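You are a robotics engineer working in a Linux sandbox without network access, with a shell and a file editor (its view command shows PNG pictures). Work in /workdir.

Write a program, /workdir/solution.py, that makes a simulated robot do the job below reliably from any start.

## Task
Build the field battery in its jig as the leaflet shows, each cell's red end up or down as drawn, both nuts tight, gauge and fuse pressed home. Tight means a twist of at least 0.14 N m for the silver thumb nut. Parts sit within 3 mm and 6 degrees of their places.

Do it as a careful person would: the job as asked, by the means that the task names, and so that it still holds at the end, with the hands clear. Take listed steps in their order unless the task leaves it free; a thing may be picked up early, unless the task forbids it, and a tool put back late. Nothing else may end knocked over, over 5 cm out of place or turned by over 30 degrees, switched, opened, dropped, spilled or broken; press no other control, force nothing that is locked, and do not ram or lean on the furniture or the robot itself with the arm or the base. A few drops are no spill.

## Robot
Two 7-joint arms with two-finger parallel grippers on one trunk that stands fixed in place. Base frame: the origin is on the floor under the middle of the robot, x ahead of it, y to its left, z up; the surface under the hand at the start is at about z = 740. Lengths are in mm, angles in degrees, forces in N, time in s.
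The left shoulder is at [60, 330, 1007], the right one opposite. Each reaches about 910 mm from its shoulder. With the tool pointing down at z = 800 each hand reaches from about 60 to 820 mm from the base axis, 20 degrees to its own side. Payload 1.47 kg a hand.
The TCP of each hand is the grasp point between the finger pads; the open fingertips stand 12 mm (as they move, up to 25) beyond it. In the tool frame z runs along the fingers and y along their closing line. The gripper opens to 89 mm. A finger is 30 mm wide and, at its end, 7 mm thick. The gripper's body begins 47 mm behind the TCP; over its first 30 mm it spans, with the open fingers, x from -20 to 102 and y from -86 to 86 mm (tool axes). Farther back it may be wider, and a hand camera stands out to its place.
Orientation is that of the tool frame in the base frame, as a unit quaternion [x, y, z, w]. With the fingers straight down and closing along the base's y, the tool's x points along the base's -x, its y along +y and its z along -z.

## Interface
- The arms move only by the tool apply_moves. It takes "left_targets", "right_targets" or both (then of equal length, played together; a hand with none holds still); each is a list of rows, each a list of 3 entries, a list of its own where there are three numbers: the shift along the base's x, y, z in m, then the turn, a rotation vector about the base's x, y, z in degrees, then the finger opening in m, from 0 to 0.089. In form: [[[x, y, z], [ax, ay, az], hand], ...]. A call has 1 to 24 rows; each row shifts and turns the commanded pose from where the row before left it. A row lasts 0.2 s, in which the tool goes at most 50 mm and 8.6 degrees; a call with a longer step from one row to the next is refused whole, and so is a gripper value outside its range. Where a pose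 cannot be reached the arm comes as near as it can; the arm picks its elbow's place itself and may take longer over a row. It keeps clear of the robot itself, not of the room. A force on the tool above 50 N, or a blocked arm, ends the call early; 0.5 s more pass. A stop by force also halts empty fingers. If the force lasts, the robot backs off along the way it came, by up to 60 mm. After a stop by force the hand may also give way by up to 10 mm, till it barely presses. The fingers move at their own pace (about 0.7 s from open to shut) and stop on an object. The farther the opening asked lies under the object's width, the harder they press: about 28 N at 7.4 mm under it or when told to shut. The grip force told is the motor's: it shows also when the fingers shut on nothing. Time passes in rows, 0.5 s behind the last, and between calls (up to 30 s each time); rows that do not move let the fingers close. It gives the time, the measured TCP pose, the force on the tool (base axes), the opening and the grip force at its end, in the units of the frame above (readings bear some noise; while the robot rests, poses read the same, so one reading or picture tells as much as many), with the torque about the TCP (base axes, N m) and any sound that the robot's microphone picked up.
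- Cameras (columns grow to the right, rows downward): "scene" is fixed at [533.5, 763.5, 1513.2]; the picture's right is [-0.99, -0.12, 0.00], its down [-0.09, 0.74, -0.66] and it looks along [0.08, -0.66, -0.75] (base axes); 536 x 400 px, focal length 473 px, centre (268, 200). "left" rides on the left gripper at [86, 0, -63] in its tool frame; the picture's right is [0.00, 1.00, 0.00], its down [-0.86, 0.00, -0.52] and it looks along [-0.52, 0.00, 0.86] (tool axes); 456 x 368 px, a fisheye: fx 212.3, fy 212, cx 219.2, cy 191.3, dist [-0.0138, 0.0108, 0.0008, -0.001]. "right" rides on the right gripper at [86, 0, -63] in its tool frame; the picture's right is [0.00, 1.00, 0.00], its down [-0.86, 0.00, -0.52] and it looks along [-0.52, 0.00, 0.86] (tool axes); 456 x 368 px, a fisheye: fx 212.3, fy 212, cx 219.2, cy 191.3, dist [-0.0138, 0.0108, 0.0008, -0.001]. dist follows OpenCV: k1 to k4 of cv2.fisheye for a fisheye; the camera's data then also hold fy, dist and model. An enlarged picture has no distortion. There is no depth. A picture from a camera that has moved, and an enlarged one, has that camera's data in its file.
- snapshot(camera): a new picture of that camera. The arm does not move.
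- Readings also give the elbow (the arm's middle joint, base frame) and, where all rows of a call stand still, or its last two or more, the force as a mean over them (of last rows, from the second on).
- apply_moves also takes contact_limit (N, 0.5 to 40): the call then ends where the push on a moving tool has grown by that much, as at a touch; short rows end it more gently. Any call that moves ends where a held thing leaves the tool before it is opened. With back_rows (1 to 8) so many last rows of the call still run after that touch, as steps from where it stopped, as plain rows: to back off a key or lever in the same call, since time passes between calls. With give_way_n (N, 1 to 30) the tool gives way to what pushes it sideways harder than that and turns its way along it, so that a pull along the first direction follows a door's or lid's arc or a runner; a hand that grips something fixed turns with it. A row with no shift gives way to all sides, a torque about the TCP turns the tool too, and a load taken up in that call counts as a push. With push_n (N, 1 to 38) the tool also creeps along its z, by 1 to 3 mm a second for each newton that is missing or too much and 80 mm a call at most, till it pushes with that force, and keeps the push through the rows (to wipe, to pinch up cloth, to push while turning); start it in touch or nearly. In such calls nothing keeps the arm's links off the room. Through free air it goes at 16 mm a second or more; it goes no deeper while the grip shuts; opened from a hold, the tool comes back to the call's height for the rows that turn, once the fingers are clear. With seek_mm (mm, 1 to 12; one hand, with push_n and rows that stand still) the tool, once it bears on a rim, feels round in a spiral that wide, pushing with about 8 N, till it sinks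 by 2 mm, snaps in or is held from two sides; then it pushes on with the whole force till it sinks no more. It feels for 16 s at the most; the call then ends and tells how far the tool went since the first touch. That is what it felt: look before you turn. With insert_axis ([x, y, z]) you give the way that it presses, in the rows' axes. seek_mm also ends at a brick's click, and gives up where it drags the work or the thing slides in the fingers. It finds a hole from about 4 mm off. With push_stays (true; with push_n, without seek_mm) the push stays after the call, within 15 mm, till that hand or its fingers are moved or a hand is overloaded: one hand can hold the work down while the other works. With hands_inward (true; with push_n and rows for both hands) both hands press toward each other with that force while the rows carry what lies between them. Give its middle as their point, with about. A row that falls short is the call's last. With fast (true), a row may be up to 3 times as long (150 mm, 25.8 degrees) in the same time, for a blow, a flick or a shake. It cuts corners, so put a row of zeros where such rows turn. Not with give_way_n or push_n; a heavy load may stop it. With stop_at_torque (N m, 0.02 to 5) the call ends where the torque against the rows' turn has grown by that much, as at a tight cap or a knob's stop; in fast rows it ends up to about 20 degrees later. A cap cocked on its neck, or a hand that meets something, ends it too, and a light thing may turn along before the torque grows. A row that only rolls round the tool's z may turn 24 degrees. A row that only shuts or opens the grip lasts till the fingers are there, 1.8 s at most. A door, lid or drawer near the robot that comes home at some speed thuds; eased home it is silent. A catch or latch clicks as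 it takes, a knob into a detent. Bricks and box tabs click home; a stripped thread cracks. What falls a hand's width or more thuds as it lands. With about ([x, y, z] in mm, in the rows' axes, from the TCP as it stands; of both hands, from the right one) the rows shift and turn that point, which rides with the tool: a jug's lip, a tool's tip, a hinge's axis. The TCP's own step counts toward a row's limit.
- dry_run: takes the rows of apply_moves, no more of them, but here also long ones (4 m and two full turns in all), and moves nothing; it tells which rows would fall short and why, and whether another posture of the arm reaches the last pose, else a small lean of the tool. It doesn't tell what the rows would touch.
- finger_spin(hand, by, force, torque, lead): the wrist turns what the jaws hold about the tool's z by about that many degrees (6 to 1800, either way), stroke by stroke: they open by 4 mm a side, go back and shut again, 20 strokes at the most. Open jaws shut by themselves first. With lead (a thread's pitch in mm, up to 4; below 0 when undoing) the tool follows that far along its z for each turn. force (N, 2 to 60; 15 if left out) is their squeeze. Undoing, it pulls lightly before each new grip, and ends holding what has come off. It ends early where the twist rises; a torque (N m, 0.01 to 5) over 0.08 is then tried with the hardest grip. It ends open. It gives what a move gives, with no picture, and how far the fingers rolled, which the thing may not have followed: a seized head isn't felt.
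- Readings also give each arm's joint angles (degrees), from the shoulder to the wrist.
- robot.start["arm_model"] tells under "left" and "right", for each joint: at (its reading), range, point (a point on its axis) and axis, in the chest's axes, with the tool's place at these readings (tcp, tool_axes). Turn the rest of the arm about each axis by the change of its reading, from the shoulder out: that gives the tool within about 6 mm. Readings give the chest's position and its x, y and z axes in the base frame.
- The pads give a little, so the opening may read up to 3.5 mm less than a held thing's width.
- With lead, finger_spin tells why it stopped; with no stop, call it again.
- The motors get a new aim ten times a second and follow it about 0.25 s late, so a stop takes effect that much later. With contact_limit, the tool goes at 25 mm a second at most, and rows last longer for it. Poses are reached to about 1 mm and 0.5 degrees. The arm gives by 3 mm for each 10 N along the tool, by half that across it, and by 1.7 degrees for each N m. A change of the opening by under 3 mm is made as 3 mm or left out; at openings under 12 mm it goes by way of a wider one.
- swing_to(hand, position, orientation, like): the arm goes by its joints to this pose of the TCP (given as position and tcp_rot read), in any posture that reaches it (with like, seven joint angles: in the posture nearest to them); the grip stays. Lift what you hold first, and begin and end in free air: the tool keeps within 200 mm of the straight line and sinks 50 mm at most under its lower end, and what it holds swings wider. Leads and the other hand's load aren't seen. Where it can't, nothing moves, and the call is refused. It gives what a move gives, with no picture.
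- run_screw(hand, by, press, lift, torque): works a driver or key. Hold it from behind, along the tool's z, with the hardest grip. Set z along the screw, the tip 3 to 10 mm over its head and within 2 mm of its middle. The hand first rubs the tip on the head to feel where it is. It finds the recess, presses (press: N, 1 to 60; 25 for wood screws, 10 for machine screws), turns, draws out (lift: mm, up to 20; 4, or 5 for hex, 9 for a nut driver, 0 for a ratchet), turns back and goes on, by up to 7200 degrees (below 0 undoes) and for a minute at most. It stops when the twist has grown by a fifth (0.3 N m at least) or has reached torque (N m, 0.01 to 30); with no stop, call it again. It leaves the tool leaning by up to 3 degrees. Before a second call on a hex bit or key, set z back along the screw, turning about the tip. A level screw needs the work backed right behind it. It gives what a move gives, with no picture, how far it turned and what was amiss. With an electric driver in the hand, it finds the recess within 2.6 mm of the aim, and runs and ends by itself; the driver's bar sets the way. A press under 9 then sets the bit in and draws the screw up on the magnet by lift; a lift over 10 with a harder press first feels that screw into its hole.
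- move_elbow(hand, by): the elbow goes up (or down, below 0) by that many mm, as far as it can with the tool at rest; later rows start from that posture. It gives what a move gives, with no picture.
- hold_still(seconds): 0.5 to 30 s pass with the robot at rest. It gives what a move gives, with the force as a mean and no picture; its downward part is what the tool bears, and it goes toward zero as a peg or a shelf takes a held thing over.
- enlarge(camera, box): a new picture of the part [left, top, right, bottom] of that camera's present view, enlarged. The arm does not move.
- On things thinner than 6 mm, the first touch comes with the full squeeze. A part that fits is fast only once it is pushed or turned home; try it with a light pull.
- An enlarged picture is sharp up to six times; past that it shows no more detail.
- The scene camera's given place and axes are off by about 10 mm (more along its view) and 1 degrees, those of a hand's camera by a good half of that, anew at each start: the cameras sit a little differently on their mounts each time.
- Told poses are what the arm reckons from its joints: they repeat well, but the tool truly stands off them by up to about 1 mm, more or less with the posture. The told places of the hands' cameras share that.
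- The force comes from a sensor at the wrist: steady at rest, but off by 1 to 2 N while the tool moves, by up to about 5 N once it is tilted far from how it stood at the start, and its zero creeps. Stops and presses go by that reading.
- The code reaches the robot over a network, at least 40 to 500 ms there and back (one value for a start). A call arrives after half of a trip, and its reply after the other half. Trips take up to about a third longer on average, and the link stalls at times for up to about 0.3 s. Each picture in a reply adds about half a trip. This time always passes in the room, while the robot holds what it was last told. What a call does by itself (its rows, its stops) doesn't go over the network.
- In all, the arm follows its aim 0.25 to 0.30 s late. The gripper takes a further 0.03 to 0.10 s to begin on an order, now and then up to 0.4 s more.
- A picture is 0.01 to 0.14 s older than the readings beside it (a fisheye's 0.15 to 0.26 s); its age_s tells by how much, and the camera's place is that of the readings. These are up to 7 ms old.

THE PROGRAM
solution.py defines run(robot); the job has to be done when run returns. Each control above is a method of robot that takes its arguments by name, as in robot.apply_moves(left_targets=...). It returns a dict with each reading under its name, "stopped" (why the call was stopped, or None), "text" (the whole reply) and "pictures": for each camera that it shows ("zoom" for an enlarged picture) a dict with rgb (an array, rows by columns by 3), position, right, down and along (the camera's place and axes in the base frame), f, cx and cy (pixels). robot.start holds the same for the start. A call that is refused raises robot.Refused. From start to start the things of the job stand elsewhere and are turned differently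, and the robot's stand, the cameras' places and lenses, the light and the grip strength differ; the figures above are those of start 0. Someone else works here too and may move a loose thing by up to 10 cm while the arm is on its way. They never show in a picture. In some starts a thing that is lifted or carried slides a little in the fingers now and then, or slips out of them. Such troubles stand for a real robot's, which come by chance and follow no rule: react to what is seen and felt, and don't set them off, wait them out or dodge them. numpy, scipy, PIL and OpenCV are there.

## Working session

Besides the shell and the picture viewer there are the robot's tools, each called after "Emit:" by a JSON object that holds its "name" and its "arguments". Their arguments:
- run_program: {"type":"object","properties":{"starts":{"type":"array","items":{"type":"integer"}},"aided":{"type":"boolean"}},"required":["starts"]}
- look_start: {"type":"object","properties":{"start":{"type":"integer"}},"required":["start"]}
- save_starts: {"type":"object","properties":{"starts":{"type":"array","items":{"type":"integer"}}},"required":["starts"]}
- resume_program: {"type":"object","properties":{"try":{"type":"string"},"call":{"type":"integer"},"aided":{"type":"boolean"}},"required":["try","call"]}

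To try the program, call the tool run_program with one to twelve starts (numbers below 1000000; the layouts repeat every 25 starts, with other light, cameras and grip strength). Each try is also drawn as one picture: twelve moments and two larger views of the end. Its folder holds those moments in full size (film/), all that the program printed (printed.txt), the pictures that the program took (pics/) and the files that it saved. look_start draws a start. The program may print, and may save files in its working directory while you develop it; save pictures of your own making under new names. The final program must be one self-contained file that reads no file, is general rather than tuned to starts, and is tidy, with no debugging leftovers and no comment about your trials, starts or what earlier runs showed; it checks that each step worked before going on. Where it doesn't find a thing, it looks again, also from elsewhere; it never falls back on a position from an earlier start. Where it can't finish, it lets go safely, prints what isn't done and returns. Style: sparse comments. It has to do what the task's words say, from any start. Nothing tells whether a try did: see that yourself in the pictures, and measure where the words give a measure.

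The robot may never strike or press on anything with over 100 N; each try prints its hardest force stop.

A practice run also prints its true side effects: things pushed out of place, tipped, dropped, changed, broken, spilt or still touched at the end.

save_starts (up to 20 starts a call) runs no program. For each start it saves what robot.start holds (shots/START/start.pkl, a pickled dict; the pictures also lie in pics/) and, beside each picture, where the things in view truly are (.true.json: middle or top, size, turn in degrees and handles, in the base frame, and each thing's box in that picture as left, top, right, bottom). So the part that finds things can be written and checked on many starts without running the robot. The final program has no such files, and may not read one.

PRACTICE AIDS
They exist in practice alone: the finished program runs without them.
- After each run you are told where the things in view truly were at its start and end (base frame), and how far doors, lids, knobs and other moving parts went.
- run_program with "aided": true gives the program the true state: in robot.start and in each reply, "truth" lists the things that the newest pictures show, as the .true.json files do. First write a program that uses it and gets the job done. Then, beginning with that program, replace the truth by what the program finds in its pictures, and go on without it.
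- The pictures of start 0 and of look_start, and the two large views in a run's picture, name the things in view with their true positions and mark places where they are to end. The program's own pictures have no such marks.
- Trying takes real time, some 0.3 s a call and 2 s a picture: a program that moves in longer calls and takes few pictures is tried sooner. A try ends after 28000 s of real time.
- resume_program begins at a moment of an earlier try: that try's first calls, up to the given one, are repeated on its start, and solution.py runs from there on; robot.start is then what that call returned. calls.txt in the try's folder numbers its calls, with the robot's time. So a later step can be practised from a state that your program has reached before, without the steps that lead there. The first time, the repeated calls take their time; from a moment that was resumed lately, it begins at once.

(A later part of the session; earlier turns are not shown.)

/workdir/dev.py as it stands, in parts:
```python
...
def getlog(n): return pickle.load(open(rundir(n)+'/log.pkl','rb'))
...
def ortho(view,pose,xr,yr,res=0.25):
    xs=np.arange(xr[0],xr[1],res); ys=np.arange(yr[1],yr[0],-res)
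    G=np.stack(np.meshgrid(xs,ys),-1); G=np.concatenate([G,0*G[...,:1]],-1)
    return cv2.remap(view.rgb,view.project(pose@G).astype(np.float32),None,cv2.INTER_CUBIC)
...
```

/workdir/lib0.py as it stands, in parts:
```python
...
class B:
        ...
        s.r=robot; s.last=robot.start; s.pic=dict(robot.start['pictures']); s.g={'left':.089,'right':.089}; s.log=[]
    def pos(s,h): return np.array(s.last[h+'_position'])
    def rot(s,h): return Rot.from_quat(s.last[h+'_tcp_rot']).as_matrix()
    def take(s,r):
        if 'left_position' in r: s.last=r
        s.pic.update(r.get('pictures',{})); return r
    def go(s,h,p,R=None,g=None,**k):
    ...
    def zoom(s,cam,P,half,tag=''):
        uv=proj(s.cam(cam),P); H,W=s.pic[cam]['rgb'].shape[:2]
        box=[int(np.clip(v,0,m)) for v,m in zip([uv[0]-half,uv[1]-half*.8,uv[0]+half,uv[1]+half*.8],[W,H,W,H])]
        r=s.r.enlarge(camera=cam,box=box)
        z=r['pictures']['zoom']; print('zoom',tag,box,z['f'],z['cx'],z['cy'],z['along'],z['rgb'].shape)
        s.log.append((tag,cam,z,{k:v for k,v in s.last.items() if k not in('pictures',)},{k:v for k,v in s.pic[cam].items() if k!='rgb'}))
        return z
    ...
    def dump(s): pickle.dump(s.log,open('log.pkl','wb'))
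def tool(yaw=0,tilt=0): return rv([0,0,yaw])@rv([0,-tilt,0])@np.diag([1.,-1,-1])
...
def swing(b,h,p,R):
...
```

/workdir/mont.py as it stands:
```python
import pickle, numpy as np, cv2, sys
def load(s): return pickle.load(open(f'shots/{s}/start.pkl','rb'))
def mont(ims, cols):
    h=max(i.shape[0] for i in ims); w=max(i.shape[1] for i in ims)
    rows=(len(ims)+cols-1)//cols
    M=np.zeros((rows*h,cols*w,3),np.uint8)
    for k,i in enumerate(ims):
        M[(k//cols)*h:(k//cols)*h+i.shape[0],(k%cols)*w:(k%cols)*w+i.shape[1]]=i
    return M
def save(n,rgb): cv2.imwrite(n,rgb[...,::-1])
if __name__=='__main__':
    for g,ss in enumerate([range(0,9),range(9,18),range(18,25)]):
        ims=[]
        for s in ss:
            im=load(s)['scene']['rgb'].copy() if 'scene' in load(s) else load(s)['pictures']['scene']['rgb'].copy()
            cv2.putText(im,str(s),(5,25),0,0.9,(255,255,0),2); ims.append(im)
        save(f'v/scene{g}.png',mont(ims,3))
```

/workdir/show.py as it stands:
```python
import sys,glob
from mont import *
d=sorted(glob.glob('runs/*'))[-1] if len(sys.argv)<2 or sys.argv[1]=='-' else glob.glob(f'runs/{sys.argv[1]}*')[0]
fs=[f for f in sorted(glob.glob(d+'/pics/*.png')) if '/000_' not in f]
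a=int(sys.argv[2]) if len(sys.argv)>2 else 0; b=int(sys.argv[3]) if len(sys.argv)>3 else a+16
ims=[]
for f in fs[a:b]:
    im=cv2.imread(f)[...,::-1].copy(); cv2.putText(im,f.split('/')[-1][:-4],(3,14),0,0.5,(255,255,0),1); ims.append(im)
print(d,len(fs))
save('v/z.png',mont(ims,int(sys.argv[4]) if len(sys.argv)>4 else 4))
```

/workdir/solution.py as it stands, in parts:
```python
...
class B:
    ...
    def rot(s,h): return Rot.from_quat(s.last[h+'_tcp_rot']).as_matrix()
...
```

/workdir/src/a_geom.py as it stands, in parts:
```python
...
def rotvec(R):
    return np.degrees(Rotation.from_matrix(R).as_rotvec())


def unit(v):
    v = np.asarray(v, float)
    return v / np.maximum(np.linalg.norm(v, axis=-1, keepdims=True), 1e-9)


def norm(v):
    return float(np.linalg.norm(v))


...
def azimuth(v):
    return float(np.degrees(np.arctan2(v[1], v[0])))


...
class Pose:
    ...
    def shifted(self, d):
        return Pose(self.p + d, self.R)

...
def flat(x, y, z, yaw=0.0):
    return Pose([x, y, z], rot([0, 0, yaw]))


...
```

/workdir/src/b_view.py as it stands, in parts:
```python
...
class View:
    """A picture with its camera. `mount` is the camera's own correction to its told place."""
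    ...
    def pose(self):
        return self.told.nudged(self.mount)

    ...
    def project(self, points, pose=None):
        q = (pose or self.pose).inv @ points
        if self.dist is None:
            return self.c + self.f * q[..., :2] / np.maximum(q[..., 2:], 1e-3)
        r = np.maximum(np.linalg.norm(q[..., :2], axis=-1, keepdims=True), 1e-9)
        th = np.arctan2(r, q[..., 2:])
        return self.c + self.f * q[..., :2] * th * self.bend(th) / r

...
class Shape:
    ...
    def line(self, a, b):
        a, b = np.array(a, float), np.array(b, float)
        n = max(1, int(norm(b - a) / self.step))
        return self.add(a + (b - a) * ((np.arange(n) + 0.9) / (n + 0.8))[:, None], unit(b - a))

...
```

View /workdir/v/z.png

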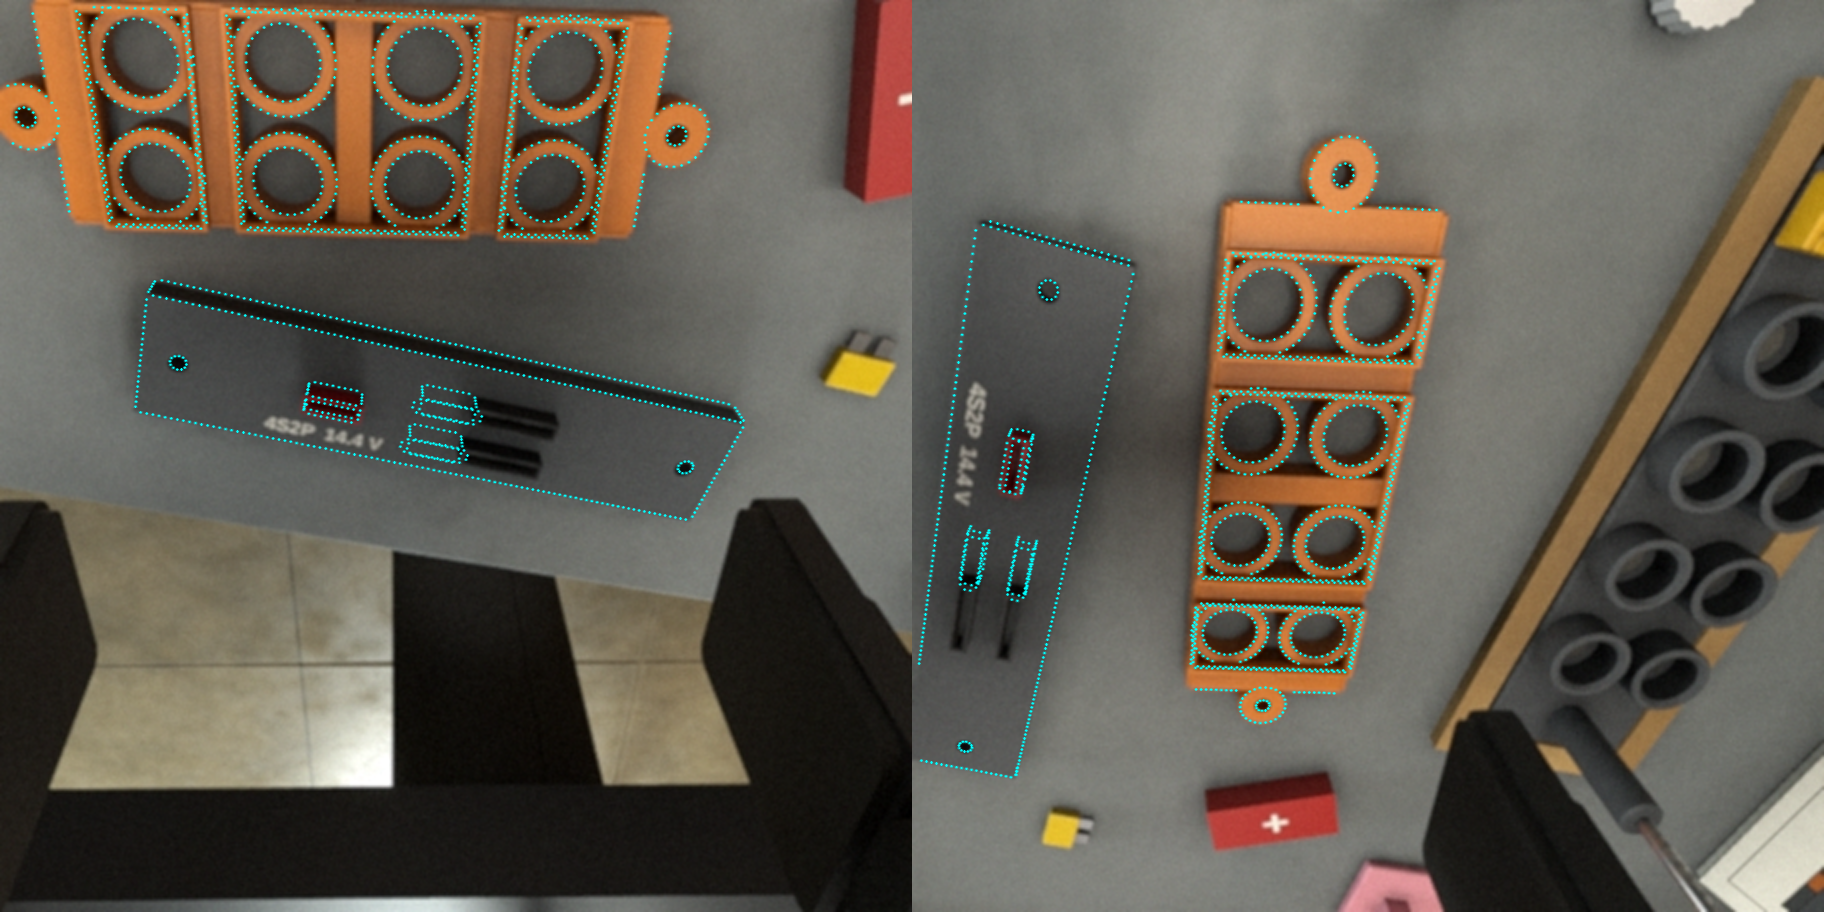

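```bash
cd /workdir; cat > probe.py <<'E'
def grip(b,h,g):
    b.g[h]=g/1000; b.take(b.r.apply_moves(**{h+'_targets':[[[0,0,0],[0,0,0],g/1000]]})); b.take(b.r.hold_still(seconds=0.6)); print(b.last[h+'_gripper_width'])
def run(robot):
    b=B(robot); t0=time.time()
    swing(b,'right',[450,-250,1000],tool(0))
    swing(b,'left',[450,330,1100],tool(0))
    P=np.array([480,20,890.])
    RA=np.array([[0,0,-1],[-1,0,0],[0,1,0.]]).T; RA[:,1]=np.cross(RA[:,2],RA[:,0])
    swing(b,'right',P,RA)
    swing(b,'left',[480,30,1060],tool(-90,31))
    for g in (89,52,20,0):
        grip(b,'right',g); b.zoom('left',P+[0,-20,0],85,'A%d'%g)
    b.zoom('left',P+[0,-80,0],150,'Aw')
    b.go('left',[480,120,1100])
    grip(b,'right',20)
    RB=np.array([[1,0,0],[0,0,0],[0,1,0.]]).T; RB[:,1]=np.cross(RB[:,2],RB[:,0])
    b.go('right',P,RB)
    b.go('left',[480,30,1060]); b.take(robot.hold_still(seconds=0.6))
    b.zoom('left',P+[0,-10,0],60,'B')
    b.zoom('left',P+[20,-80,0],150,'Bw')
    b.go('left',[480,-60,1150]); b.take(robot.hold_still(seconds=0.6))
    b.zoom('left',P+[20,-140,0],130,'Bww')
    b.go('left',[450,330,1100])
    swing(b,'right',[450,-250,1000],tool(0))
    swing(b,'left',[690,480,880],tool(60))
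    for g in (89,52,20,0):
        grip(b,'left',g); b.zoom('left',b.pos('left')+[0,0,-10],115 if g>60 else 75,'own%d'%g)
    b.dump(); print(time.time()-t0)
E
cat lib0.py probe.py > solution.py
```

```text
(no output)
```

Emit:
{"name": "run_program", "arguments": {"starts": [0], "aided": true}}

```text
start 0: the program ran to its end; ended at 56 s after 43 calls; force stops 0; side effects: none; picture: runs/008_start0/film.png
truly, at the start (base frame, mm): lithium cell middle [728.0, 320.0, 772.0], turned -81.0 degrees; lithium cell middle [597.0, 223.0, 772.0], turned -92.0 degrees; lithium cell middle [616.0, 334.0, 778.0], turned -103.0 degrees; lithium cell middle [635.0, 460.0, 772.0], turned 95.0 degrees; lithium cell middle [745.0, 393.0, 772.0], turned 82.0 degrees; lithium cell middle [704.0, 415.0, 772.0], turned 4.0 degrees; lithium cell middle [864.0, 378.0, 772.0], turned 31.0 degrees; lithium cell middle [644.0, 279.0, 778.0], turned -103.0 degrees; orange frame middle [573.0, 91.0, 749.0], turned 88.0 degrees; red contact block middle [580.0, -56.0, 747.0], turned -78.0 degrees; blue contact block middle [560.0, -175.0, 747.0], turned -167.0 degrees; black contact block middle [386.0, -144.0, 747.0], turned 109.0 degrees; pack lid middle [478.0, 65.0, 749.0], turned -104.0 degrees; silver thumb nut middle [657.0, 218.0, 746.0], turned 39.0 degrees; silver thumb nut middle [604.0, 417.0, 746.0], turned -116.0 degrees; pack fuse middle [494.0, -72.0, 743.0], turned -104.0 degrees
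truly, at the end (base frame, mm): lithium cell middle [728.0, 320.0, 772.0], turned -81.0 degrees; lithium cell middle [597.0, 223.0, 772.0], turned -92.0 degrees; lithium cell middle [616.0, 334.0, 778.0], turned -103.0 degrees; lithium cell middle [635.0, 460.0, 772.0], turned 95.0 degrees; lithium cell middle [745.0, 393.0, 772.0], turned 82.0 degrees; lithium cell middle [704.0, 415.0, 772.0], turned 4.0 degrees; lithium cell middle [864.0, 378.0, 772.0], turned 31.0 degrees; lithium cell middle [644.0, 279.0, 778.0], turned -103.0 degrees; orange frame middle [573.0, 91.0, 749.0], turned 88.0 degrees; red contact block middle [580.0, -56.0, 747.0], turned -78.0 degrees; blue contact block middle [560.0, -175.0, 747.0], turned -167.0 degrees; black contact block middle [386.0, -144.0, 747.0], turned 109.0 degrees; pack lid middle [478.0, 65.0, 749.0], turned -104.0 degrees; silver thumb nut middle [657.0, 218.0, 746.0], turned 39.0 degrees; silver thumb nut middle [604.0, 417.0, 746.0], turned -116.0 degrees; pack fuse middle [494.0, -72.0, 743.0], turned -104.0 degrees
1.] 0.0 -> [449.8, -250.0, 1000.2] [9.4, -14.9, 1.9, 127.0, 0.7, 67.9, 11.0] None 4.1 5.3
swing left [ 450.  330. 1100.] [  0. -17.   0. 112.   0.  85.   0.] 0.0 -> [450.5, 329.6, 1100.4] [1.2, -16.8, -1.0, 112.3, -0.2, 84.4, 0.3] None 8.0 4.7
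swing right [480.  20. 890.] [ 15.  29.   0. 126. 103.  84.  24.] 0.0 -> [480.0, 20.0, 890.0] [12.7, 29.0, 2.4, 126.1, 103.0, 82.8, 23.7] None 10.9 6.4
swing left [ 480.   30. 1060.] [ 30.  -4.  -5. 113.  32.  61. -78.] 0.0 -> [479.9, 29.6, 1060.0] [21.5, -3.9, 3.4, 112.9, 32.2, 61.2, -78.6] None 13.3 3.4
88.8
zoom A89 [133, 131, 303, 267] 511.4 231.4 205.6 [-0.0018  0.0055 -1.    ] (456, 456, 3)
52.0
zoom A52 [133, 131, 303, 267] 511.4 231.4 205.6 [-0.0018  0.0055 -1.    ] (456, 456, 3)
20.0
zoom A20 [133, 131, 303, 267] 511.4 231.4 205.6 [-0.0018  0.0055 -1.    ] (456, 456, 3)
0.0
zoom A0 [133, 131, 303, 267] 511.4 231.4 205.6 [-0.0018  0.0055 -1.    ] (456, 456, 3)
zoom Aw [68, 32, 368, 272] 197.9 230.8 300.6 [-0.0018  0.0055 -1.    ] (456, 456, 3)
go left [ 480  120 1100] -> [480.1, 120.5, 1100.2] None [] [16.2, -9.8, -3.1, 111.9, 30.9, 72.9, -84.8] 2.18
20.0
go right [480.  20. 890.] -> [479.9, 20.4, 890.0] None [] [14.5, 28.9, 0.5, 126.1, 103.3, 83.4, -65.7] 4.37
go left [ 480   30 1060] -> [480.3, 29.1, 1059.5] None [] [21.2, -3.8, 3.7, 112.8, 32.3, 61.2, -78.5] 2.43
zoom B [159, 159, 279, 255] 759.0 228.5 166.6 [-0.0017  0.0055 -1.    ] (456, 456, 3)
zoom Bw [53, 32, 353, 272] 194.8 267.5 305.4 [-0.0018  0.0055 -1.    ] (456, 456, 3)
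go left [ 480  -60 1150] -> [479.7, -60.2, 1149.9] None [] [25.5, 4.4, 8.5, 90.5, 26.5, 69.0, -62.1] 2.01
zoom Bww [76, 75, 336, 283] 280.3 259.3 254.7 [-0.0017  0.0026 -1.    ] (456, 456, 3)
go left [ 450  330 1100] -> [449.5, 330.7, 1100.1] None [] [5.4, -14.2, -20.4, 112.9, 25.1, 88.7, -106.4] 3.97
swing right [ 450. -250. 1000.] [ 10. -15.   1. 127.   0.  68.  11.] 0.0 -> [450.0, -250.3, 999.6] [10.6, -14.8, 0.8, 126.9, 0.3, 67.9, 11.5] None 42.2 3.3
swing left [690. 480. 880.] [-8. 40. -7. 75.  5. 66. 44.] 0.0 -> [690.3, 479.7, 879.9] [-8.3, 39.9, -7.4, 74.9, 5.2, 65.3, 43.9] None 46.2 5.1
88.8
zoom own89 [103, 167, 333, 351] 290.3 231.0 87.5 [-0.2571 -0.4475 -0.8566] (456, 456, 3)
52.0
zoom own52 [143, 199, 293, 319] 533.5 232.0 23.5 [-0.2571 -0.4475 -0.8566] (456, 456, 3)
20.0
zoom own20 [143, 199, 293, 319] 533.5 232.0 23.5 [-0.2571 -0.4475 -0.8566] (456, 456, 3)
0.0
zoom own0 [143, 199, 293, 319] 533.5 232.0 23.5 [-0.2571 -0.4475 -0.8566] (456, 456, 3)
97.36865162849426
```

```bash
cd /workdir; cat > t4.py <<'E'
from dev import *
L=getlog(8); m=np.array([-0.4,7.95,-7.0,0.24,0.13,0.14])
def tp(r,h): return Pose(r[h+'_position'],Rotation.from_quat(r[h+'_tcp_rot']).as_matrix())
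def grid(im,xr,yr,res,st):
    im=(255*(im/255.)**0.55).astype(np.uint8)
    for x in range(int(np.ceil(xr[0]/st)*st),xr[1],st):
        u=int((x-xr[0])/res); cv2.line(im,(u,0),(u,im.shape[0]),(0,255,255) if x==0 else (90,140,200),1); cv2.putText(im,str(x),(u+1,10),0,.33,(255,255,0))
    for y in range(int(np.ceil(yr[0]/st)*st),yr[1],st):
        v=int((yr[1]-y)/res); cv2.line(im,(0,v),(im.shape[1],v),(0,255,255) if y==0 else (90,140,200),1); cv2.putText(im,str(y),(1,v-1),0,.33,(255,255,0))
    return im
ims=[]
for l in L[:4]:
    v=View(l[2],m); T=tp(l[3],'right')@Pose([-13,0,0],np.array([Y,Z,X]).T)
    ims.append(grid(ortho(v,T,(-85,10),(-75,35),.25),(-85,10),(-75,35),.25,10))
l=L[5]; v=View(l[2],m); T=tp(l[3],'right'); sg=np.sign((T.inv@v.pose.p)[1])
ims.append(grid(ortho(v,T@Pose([0,15*sg,0],np.array([X,Z,-Y]).T),(-45,50),(-75,35),.25),(-45,50),(-75,35),.25,10))
l=L[7]; v=View(l[2],m); T=tp(l[3],'right')
ims.append(grid(ortho(v,T@Pose([0,0,0],np.array([X,Z,-Y]).T),(-125,160),(-290,40),.75),(-125,160),(-290,40),.75,40))
save('v/z.png',mont(ims,3))
save('v/y.png',mont([(255*(l[2]['rgb']/255.)**0.6).astype(np.uint8) for l in L[4:5]+L[8:11]],4))
E
python3 t4.py
```

```text
(no output)
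```

View /workdir/v/z.png

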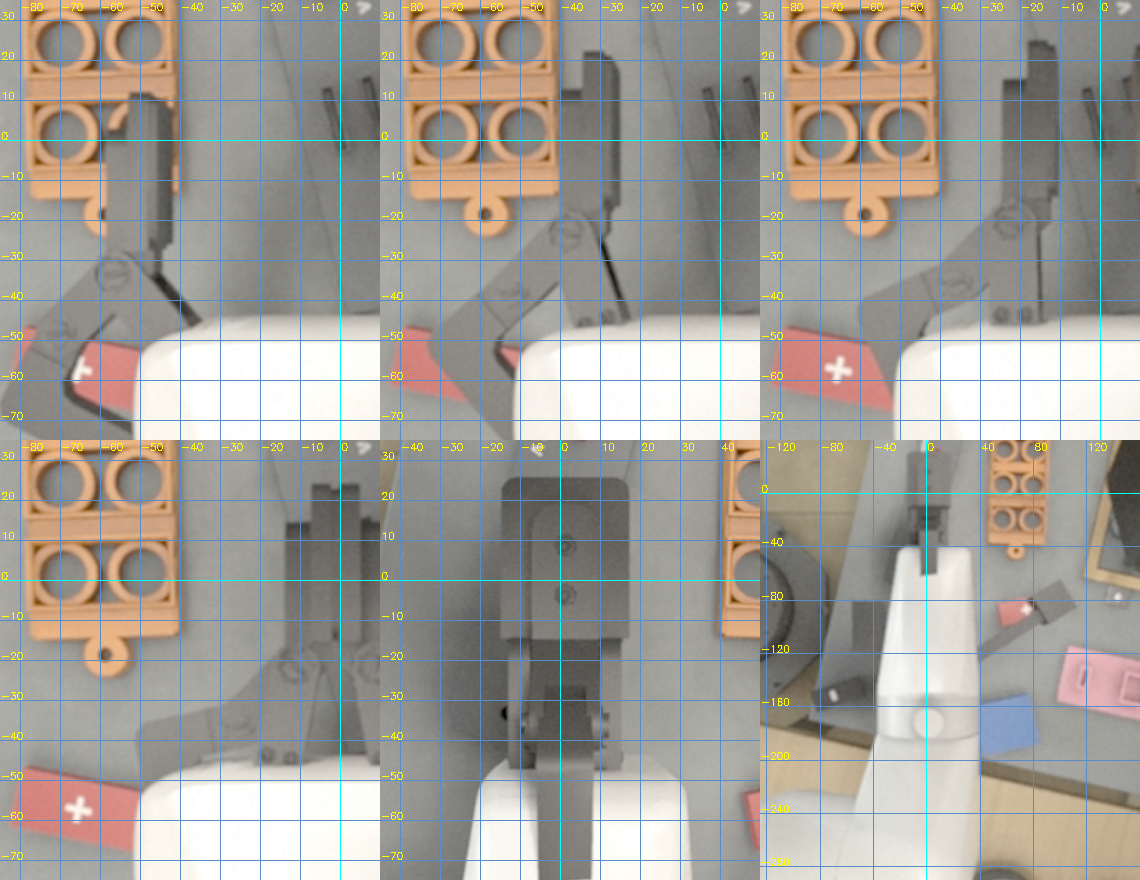

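View /workdir/v/y.png

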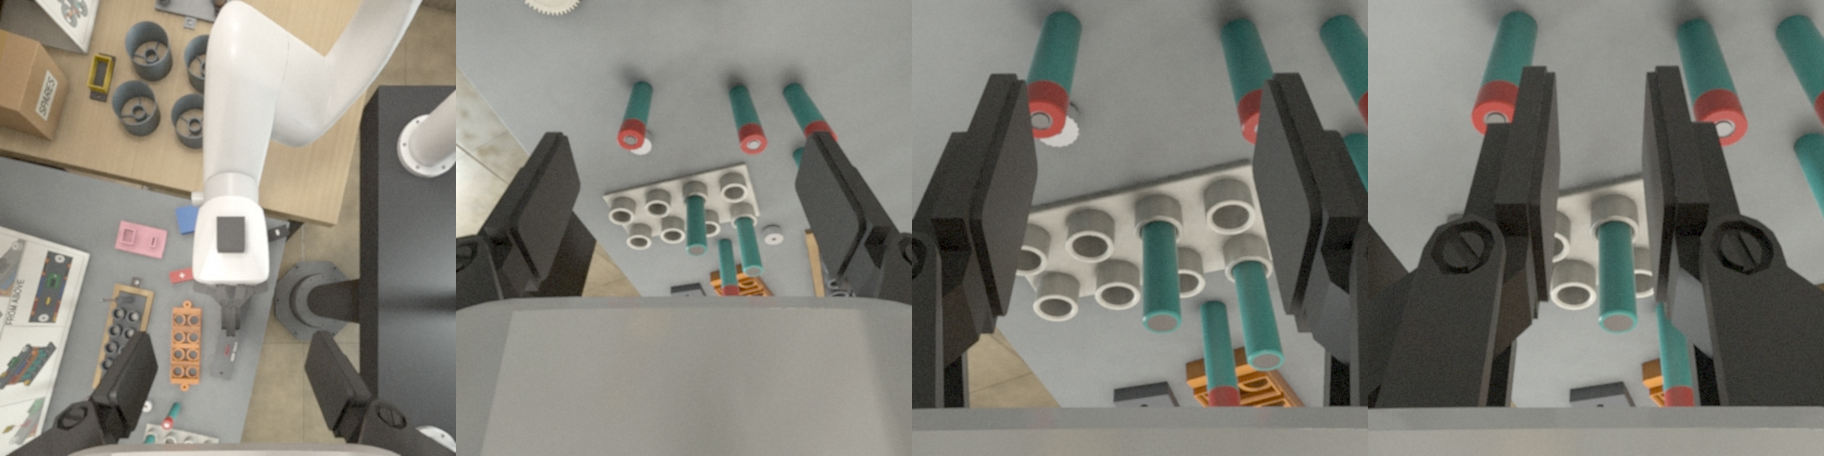

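```bash
cd /workdir
python3 - <<'E'
from dev import *
for h in('left','right'):
    M=[]
    for s in range(25):
        st=load(s); v=View(st['pictures'][h],np.zeros(6)); T=Pose(st[h+'_position'],Rotation.from_quat(st[h+'_tcp_rot']).as_matrix())
        m=T.inv@v.told; M.append(np.r_[m.p,m.R.ravel()*1000,v.c,v.f,v.dist[0]*1000])
    print(np.mean(M,0),np.std(M,0),sep='\n')
E
cat > src/d_arm.py <<'E'

# ---------------------------------------------------------------- the arms

OPEN = 89.0


def tip_depth(opening):
    """How far the fingertips stand beyond the TCP."""
    return np.sqrt(3600 - (opening / 2 - 7) ** 2) - 35


class Trouble(Exception):
    pass


class Arm:
    def __init__(self, link, side):
        self.link, self.side = link, side
        self.sign = 1 if side == "left" else -1
        start = link.robot.start
        model = start["arm_model"][side]
        chest = Pose(start["chest position"], Rotation.from_matrix(np.array(start["chest axes"]).T).as_matrix())
        self.q_ref = np.array(model["at"])
        self.low, self.high = np.array(model["range"]).T
        self.points, self.axes = chest @ model["point"], unit(np.array(model["axis"]) @ chest.R.T)
        self.tcp_ref = chest @ Pose(model["tcp"], Rotation.from_matrix(np.array(model["tool_axes"]).T).as_matrix())
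        self.shoulder = self.points[0]
        self.mount = np.zeros(6)
        self.lens = start["pictures"][side]
        self.camera = self.pose.inv @ View(self.lens, self.mount).told
        self.opening = OPEN
        self.load = None

    def reading(self, name):
        return np.array(self.link.state[f"{self.side}_{name}"], float)

    @property
    def pose(self):
        return Pose(self.reading("position"), Rotation.from_quat(self.reading("tcp_rot")).as_matrix())

    @property
    def width(self):
        return float(self.reading("gripper_width"))

    @property
    def force(self):
        return self.reading("wrist_force")

    def forward(self, q):
        turns = Rotation.from_rotvec(self.axes * np.radians(q - self.q_ref)[:, None]).as_matrix()
        R, t, points, axes = np.eye(3), np.zeros(3), np.empty((7, 3)), np.empty((7, 3))
        for i in range(7):
            points[i], axes[i] = R @ self.points[i] + t, R @ self.axes[i]
            t = t + R @ (self.points[i] - turns[i] @ self.points[i])
            R = R @ turns[i]
        return Pose(t, R) @ self.tcp_ref, points, axes

    def stretch(self, pose):
        """Least distance from the shoulder to the wrist's centre; the arm is straight at 649."""
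        s = pose.inv @ self.shoulder + [0, 0, 247]
        return float(np.hypot(np.hypot(s[0], s[1]) - 76, s[2]))

    def posture(self, pose):
        """Joint angles with the elbow up that reach the pose, or None."""
        if not 200 < self.stretch(pose) < REACH:
            return None
        heading = azimuth(pose.p - 247 * pose.R[:, 2] - self.shoulder)
        ahead = rot(np.degrees(np.cross(-Z, pose.R[:, 2]))) @ rot([0, 0, heading]) @ X
        twist = azimuth(pose.R.T @ ahead)
        lean = np.degrees(np.arcsin(np.clip(pose.R[:, 2] @ rot([0, 0, heading]) @ X, -1, 1)))
        liked = np.array([-self.sign * heading, 20, 0, 95, 0, 65 - lean, self.sign * twist])
        q = liked.copy()
        for i in range(40):
            now, points, axes = self.forward(q)
            error = np.r_[(pose.p - now.p) / 300, np.radians(rotvec(pose.R @ now.R.T))]
            if i > 8 and norm(error) < 1e-3:
                return q
            J = np.r_[np.cross(axes, now.p - points).T / 300, axes.T]
            Ji = J.T @ np.linalg.inv(J @ J.T + 1e-4 * np.eye(6))
            step = np.degrees(Ji @ error) + (i < 8) * 0.4 * (np.eye(7) - Ji @ J) @ (liked - q)
            q = np.clip(q + step * min(1, 25 / max(abs(step).max(), 1e-9)), self.low + 12, self.high - 12)
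        return None

    def rows(self, path, step=40.0, turn=8.0):
        rows, at = [], self.pose
        for goal in path:
            d, w = goal.p - at.p, rotvec(goal.R @ at.R.T)
            n = int(max(1, np.ceil(norm(d) / step), np.ceil(norm(w) / turn)))
            rows += [[(d / n / 1000).tolist(), (w / n).tolist(), self.opening / 1000]] * n
            at = goal
        return rows

    def still(self, n):
        return [[[0, 0, 0], [0, 0, 0], self.opening / 1000]] * n

    def play(self, rows, **options):
        for i in range(0, len(rows), 24):
            reply = self.link.call("apply_moves", **{self.side + "_targets": rows[i:i + 24]}, **options)
            if reply["stopped"]:
                break
        return reply

    def move(self, *path, step=40.0, rest=0, **options):
        return self.play(self.rows(path, step) + self.still(rest), **options)

    def grip(self, opening):
        self.opening = float(np.clip(opening, 0, OPEN))
        return self.play(self.still(1))

    def swing(self, pose):
        q = self.posture(pose)
        like = {} if q is None else {"like": q.tolist()}
        return self.link.call("swing_to", hand=self.side, position=pose.p.tolist(),
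                              orientation=Rotation.from_matrix(pose.R).as_quat().tolist(), **like)

    def view_from(self, pose):
        view = View(self.lens, self.mount, self)
        view.told = pose @ self.camera
        return view

    def snapshot(self):
        picture = self.link.call("snapshot", camera=self.side)["pictures"][self.side]
        return View(picture, self.mount, self, self.width)

    def zoom(self, points, margin=6):
        """An enlarged picture that holds these points as far as the camera sees them."""
        view = self.view_from(self.pose)
        h, w = view.rgb.shape[:2]
        uv = np.clip(view.project(np.atleast_2d(points)), 0, [w, h])
        middle, half = (uv.min(0) + uv.max(0)) / 2, np.maximum((uv.max(0) - uv.min(0)) / 2 + margin, 30)
        box = np.clip(np.r_[middle - half, middle + half], 0, [w, h, w, h])
        picture = self.link.call("enlarge", camera=self.side, box=[int(round(b)) for b in box])["pictures"]["zoom"]
        return View(picture, self.mount, self, self.width)


class Link:
    """Passes calls to the robot and keeps the newest readings."""

    def __init__(self, robot):
        self.robot, self.state = robot, dict(robot.start)

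    def call(self, name, **arguments):
        reply = getattr(self.robot, name)(**arguments)
        if "left_position" in reply:
            self.state = reply
        return reply

REACH = 640.0
E
cat > hook.py <<'E'

import pickle as _pk, time as _time
LOG=[]; TAG=['']
_vi=View.__init__
def _vinit(self,pic,mount,hand=None,opening=89.0):
    _vi(self,pic,mount,hand,opening); self.pic=pic
View.__init__=_vinit
def keep(tag,v,**k):
    LOG.append(dict(tag=tag,pic=v.pic,side=v.hand.side if v.hand else None,opening=v.opening,mount=v.mount.copy(),state={a:b for a,b in v.hand.link.state.items() if a not in('pictures','arm_model')} if v.hand else None,**k)); return v
def dump(): _pk.dump(LOG,open('log.pkl','wb'))
E
cat > probe.py <<'E'
def run(robot):
    link=Link(robot); arms=[Arm(link,'left'),Arm(link,'right')]; t0=_time.time()
    T=[t for t in robot.start['truth'] if t['name']=='orange frame'][0]
    lid=[t for t in robot.start['truth'] if t['name']=='pack lid'][0]
    home={a:tool([420,a.sign*300+30,1080],0,31) for a in arms}
    for a in arms[::-1]: a.swing(home[a])
    link.call('hold_still',seconds=0.5)
    for a in arms: keep('home',a.snapshot(),truth=robot.start['truth'])
    F=np.array(T['centre']); n=rot([0,0,lid['yaw']])@Y; mid=F+n*60
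    for a in arms:
        d=mid-a.shoulder; az=azimuth(d)
        for tilt in range(10,70,5):
            base=tool(mid,az,tilt)@Pose([0,0,-200])
            if a.stretch(base)<600: break
        for roll in (-100,0,100):
            P=base@Pose(R=rot([0,0,roll])); r=a.swing(P); link.call('hold_still',seconds=0.5)
            print(a.side,tilt,roll,a.posture(P).round(),a.reading('joint angles'))
            keep('cal',a.zoom(flat(*mid,lid['yaw'])@[[i*115,j*105,0] for i in(-1,1) for j in(-1,1)],0))
        side=rot([0,0,lid['yaw']])@X*(-a.sign)
        c=mid+side*240; az=azimuth(c-a.shoulder)
        for tilt in range(25,70,5):
            base=tool(c+[0,0,330],az,tilt).shifted(-rot([0,0,az])@X*(tilt-5)*4)
            if a.stretch(base)<600: break
        a.swing(base); link.call('hold_still',seconds=0.5)
        keep('wide',a.snapshot())
        for j in(-1,1): keep('survey',a.zoom(flat(*(c+n*j*130),lid['yaw'])@[[i*170,k*150,0] for i in(-1,1) for k in(-1,1)],0))
        a.swing(home[a])
    dump(); print(_time.time()-t0)
E
cat > mk.sh <<'E'
#!/bin/bash
cd /workdir; cat src/*.py "$@" > solution.py
E
chmod +x mk.sh; ./mk.sh hook.py probe.py
```

```text
[  86.07    0.31  -63.22    0.18 -856.22 -516.61 1000.      0.14    0.11   -0.02 -516.6   856.22  218.7   190.8   212.3   212.    -13.8 ]
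[0.88 0.85 0.38 0.78 0.52 0.87 0.   1.04 0.89 1.13 0.87 0.52 0.   0.   0.   0.   0.  ]
[  86.24    0.15  -63.11    0.12 -856.18 -516.67 1000.      0.08    0.1    -0.04 -516.67  856.18  218.7   190.8   212.3   212.    -13.8 ]
[0.43 0.47 0.13 0.96 0.51 0.84 0.   1.   0.99 1.03 0.84 0.51 0.   0.   0.   0.   0.  ]
```

Emit:
{"name": "run_program", "arguments": {"starts": [1,8,23], "aided": true}}

```text
start 1: the program ran to its end; ended at 45 s after 35 calls; force stops 0; side effects: none; picture: runs/009_start1/film.png
truly, at the start (base frame, mm): lithium cell middle [299.0, 684.0, 772.0], turned 122.0 degrees; lithium cell middle [310.0, 382.0, 772.0], turned -52.0 degrees; lithium cell middle [354.0, 537.0, 778.0], turned -59.0 degrees; lithium cell middle [571.0, 721.0, 772.0], turned 107.0 degrees; lithium cell middle [357.0, 440.0, 772.0], turned -122.0 degrees; lithium cell middle [364.0, 664.0, 772.0], turned -73.0 degrees; lithium cell middle [205.0, 600.0, 772.0], turned -61.0 degrees; lithium cell middle [413.0, 516.0, 778.0], turned -59.0 degrees; orange frame middle [480.0, 347.0, 749.0], turned -58.0 degrees; red contact block middle [496.0, 67.0, 747.0], turned 43.0 degrees; blue contact block middle [642.0, 154.0, 747.0], turned -149.0 degrees; black contact block middle [545.0, 137.0, 747.0], turned -39.0 degrees; pack lid middle [432.0, 278.0, 749.0], turned -52.0 degrees; silver thumb nut middle [461.0, 649.0, 746.0], turned 180.0 degrees; silver thumb nut middle [321.0, 611.0, 746.0], turned 81.0 degrees; pack fuse middle [826.0, 235.0, 743.0], turned -2.0 degrees
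truly, at the end (base frame, mm): lithium cell middle [299.0, 684.0, 772.0], turned 122.0 degrees; lithium cell middle [310.0, 382.0, 772.0], turned -52.0 degrees; lithium cell middle [354.0, 537.0, 778.0], turned -59.0 degrees; lithium cell middle [571.0, 721.0, 772.0], turned 107.0 degrees; lithium cell middle [357.0, 440.0, 772.0], turned -122.0 degrees; lithium cell middle [364.0, 664.0, 772.0], turned -73.0 degrees; lithium cell middle [205.0, 600.0, 772.0], turned -61.0 degrees; lithium cell middle [413.0, 516.0, 778.0], turned -59.0 degrees; orange frame middle [480.0, 347.0, 749.0], turned -58.0 degrees; red contact block middle [496.0, 67.0, 747.0], turned 43.0 degrees; blue contact block middle [642.0, 154.0, 747.0], turned -149.0 degrees; black contact block middle [545.0, 137.0, 747.0], turned -39.0 degrees; pack lid middle [432.0, 278.0, 749.0], turned -52.0 degrees; silver thumb nut middle [461.0, 649.0, 746.0], turned 180.0 degrees; silver thumb nut middle [321.0, 611.0, 746.0], turned 81.0 degrees; pack fuse middle [826.0, 235.0, 743.0], turned -2.0 degrees
left 10 -100 [ -7. -12.   0. 136.  -0.  46. 100.] [ -8.6 -11.8   2.  136.    0.3  45.9  99.7]
left 10 0 [ -7. -12.  -0. 136.  -0.  46.  -0.] [ -3.6 -11.7  -2.9 135.9  -0.8  46.    0.7]
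left 10 100 [  -7.  -12.    0.  136.   -0.   46. -100.] [ -3.6 -11.8  -3.  136.   -0.6  45.9 -99.4]
right 30 -100 [  57.   40.    0.   80.   -0.   31. -100.] [ 55.3  39.8   2.   79.7  -2.5  30.5 -98.3]
right 30 0 [57. 40.  0. 80. -0. 31. -0.] [56.5 39.7  0.4 79.9 -0.4 30.4  0.1]
right 30 100 [ 57.  40.   0.  80.   0.  31. 100.] [57.3 39.7 -0.7 79.9  0.7 30.3 99.7]
75.87074851989746

start 8: the program ran to its end; ended at 47 s after 35 calls; force stops 0; side effects: none; picture: runs/009_start8/film.png
truly, at the start (base frame, mm): lithium cell middle [494.0, 140.0, 772.0], turned -6.0 degrees; lithium cell middle [636.0, 254.0, 772.0], turned 88.0 degrees; lithium cell middle [613.0, 185.0, 778.0], turned -99.0 degrees; lithium cell middle [594.0, 95.0, 772.0], turned 123.0 degrees; lithium cell middle [605.0, 291.0, 772.0], turned 113.0 degrees; lithium cell middle [738.0, 144.0, 772.0], turned 143.0 degrees; lithium cell middle [675.0, 256.0, 772.0], turned -80.0 degrees; lithium cell middle [645.0, 131.0, 778.0], turned -99.0 degrees; orange frame middle [587.0, -43.0, 749.0], turned -98.0 degrees; red contact block middle [472.0, -176.0, 747.0], turned -62.0 degrees; blue contact block middle [499.0, -267.0, 747.0], turned 107.0 degrees; black contact block middle [411.0, -252.0, 747.0], turned 160.0 degrees; pack lid middle [497.0, -24.0, 749.0], turned -103.0 degrees; silver thumb nut middle [822.0, 180.0, 746.0], turned -23.0 degrees; silver thumb nut middle [587.0, -189.0, 746.0], turned 80.0 degrees; pack fuse middle [587.0, -267.0, 743.0], turned 105.0 degrees
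truly, at the end (base frame, mm): lithium cell middle [494.0, 140.0, 772.0], turned -6.0 degrees; lithium cell middle [636.0, 254.0, 772.0], turned 88.0 degrees; lithium cell middle [613.0, 185.0, 778.0], turned -99.0 degrees; lithium cell middle [594.0, 95.0, 772.0], turned 123.0 degrees; lithium cell middle [605.0, 291.0, 772.0], turned 113.0 degrees; lithium cell middle [738.0, 144.0, 772.0], turned 143.0 degrees; lithium cell middle [675.0, 256.0, 772.0], turned -80.0 degrees; lithium cell middle [645.0, 131.0, 778.0], turned -99.0 degrees; orange frame middle [587.0, -43.0, 749.0], turned -98.0 degrees; red contact block middle [472.0, -176.0, 747.0], turned -62.0 degrees; blue contact block middle [499.0, -267.0, 747.0], turned 107.0 degrees; black contact block middle [411.0, -252.0, 747.0], turned 160.0 degrees; pack lid middle [497.0, -24.0, 749.0], turned -103.0 degrees; silver thumb nut middle [822.0, 180.0, 746.0], turned -23.0 degrees; silver thumb nut middle [587.0, -189.0, 746.0], turned 80.0 degrees; pack fuse middle [587.0, -267.0, 743.0], turned 105.0 degrees
left 10 -100 [ 33.  32.   0.  79.  -0.  59. 100.] [33.8 32.3 -0.6 78.8  0.6 58.8 99.6]
left 10 0 [33. 32.  0. 79. -0. 59.  0.] [32.2 32.6  1.8 78.3 -1.1 59.2  0.6]
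left 10 100 [  33.   32.    0.   79.   -0.   59. -100.] [ 32.9  32.5   0.7  78.4  -0.3  59.2 -99.8]
right 10 -100 [  25.   21.   -0.   96.    0.   53. -100.] [ 24.6  20.9   0.6  96.1  -0.5  53.2 -99.6]
right 10 0 [25. 21. -0. 96.  0. 53. -0.] [25.6 21.1 -0.6 95.7  0.2 53.5 -0.1]
right 10 100 [ 25.  21.  -0.  96.   0.  53. 100.] [26.2 20.8 -1.3 96.3  0.5 52.9 99.7]
77.85478830337524

start 23: the program ran to its end; ended at 46 s after 35 calls; force stops 0; side effects: none; picture: runs/009_start23/film.png
truly, at the start (base frame, mm): lithium cell middle [642.0, 125.0, 772.0], turned 113.0 degrees; lithium cell middle [571.0, 126.0, 772.0], turned 97.0 degrees; lithium cell middle [616.0, 234.0, 778.0], turned -103.0 degrees; lithium cell middle [730.0, 303.0, 772.0], turned 114.0 degrees; lithium cell middle [740.0, 238.0, 772.0], turned -95.0 degrees; lithium cell middle [527.0, 149.0, 749.0], turned 167.0 degrees; lithium cell middle [492.0, 151.0, 772.0], turned 5.0 degrees; lithium cell middle [644.0, 179.0, 778.0], turned -103.0 degrees; orange frame middle [579.0, -1.0, 749.0], turned -101.0 degrees; red contact block middle [427.0, -164.0, 747.0], turned -31.0 degrees; blue contact block middle [558.0, -160.0, 747.0], turned -98.0 degrees; black contact block middle [499.0, -228.0, 747.0], turned 75.0 degrees; pack lid middle [474.0, -10.0, 749.0], turned -99.0 degrees; silver thumb nut middle [592.0, 349.0, 746.0], turned -112.0 degrees; silver thumb nut middle [716.0, 178.0, 746.0], turned 179.0 degrees; pack fuse middle [865.0, -229.0, 743.0], turned -13.0 degrees
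truly, at the end (base frame, mm): lithium cell middle [642.0, 125.0, 772.0], turned 113.0 degrees; lithium cell middle [571.0, 126.0, 772.0], turned 97.0 degrees; lithium cell middle [616.0, 234.0, 778.0], turned -103.0 degrees; lithium cell middle [730.0, 303.0, 772.0], turned 114.0 degrees; lithium cell middle [740.0, 238.0, 772.0], turned -95.0 degrees; lithium cell middle [527.0, 149.0, 749.0], turned 167.0 degrees; lithium cell middle [492.0, 151.0, 772.0], turned 5.0 degrees; lithium cell middle [644.0, 179.0, 778.0], turned -103.0 degrees; orange frame middle [579.0, -1.0, 749.0], turned -101.0 degrees; red contact block middle [427.0, -164.0, 747.0], turned -31.0 degrees; blue contact block middle [558.0, -160.0, 747.0], turned -98.0 degrees; black contact block middle [499.0, -228.0, 747.0], turned 75.0 degrees; pack lid middle [474.0, -10.0, 749.0], turned -99.0 degrees; silver thumb nut middle [592.0, 349.0, 746.0], turned -112.0 degrees; silver thumb nut middle [716.0, 178.0, 746.0], turned 179.0 degrees; pack fuse middle [865.0, -229.0, 743.0], turned -13.0 degrees
left 10 -100 [ 30.  26.   0.  89.  -0.  55. 100.] [3.040e+01 2.570e+01 0.000e+00 8.890e+01 1.000e-01 5.530e+01 1.001e+02]
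left 10 0 [30. 26.  0. 89. -0. 55. -0.] [29.3 25.8  1.6 88.7 -1.1 55.5  1. ]
left 10 100 [  30.   26.    0.   89.   -0.   55. -100.] [  30.7   25.8   -0.3   88.7    0.4   55.5 -100.1]
right 10 -100 [  29.   24.   -0.   92.   -0.   54. -100.] [ 28.   23.8   1.1  91.9  -0.6  54.4 -99.7]
right 10 0 [29. 24. -0. 92. -0. 54.  0.] [29.1 23.6 -0.2 92.2  0.3 54.2 -0.3]
right 10 100 [ 29.  24.  -0.  92.  -0.  54. 100.] [29.3 23.8 -0.4 91.9  0.1 54.4 99.7]
73.0948691368103
```

```bash
cd /workdir; ls runs; python3 show.py 009 0 16 6
```

```text
002_start1
004_start0
005_start0
006_start0
007_start0
008_start0
009_start1
009_start23
009_start8
runs/009_start23 14
```

```bash
cd /workdir; python3 - <<'E'
from dev import *
L=pickle.load(open('runs/009_start23/log.pkl','rb'))
ims=[cv2.resize(l['pic']['rgb'],None,fx=.75,fy=.75,interpolation=cv2.INTER_AREA) for l in L]
save('v/z.png',mont([ims[i] for i in(0,2,3,4,6,7,1,8,9,10,12,13)],6))
E
```

```text
(no output)
```

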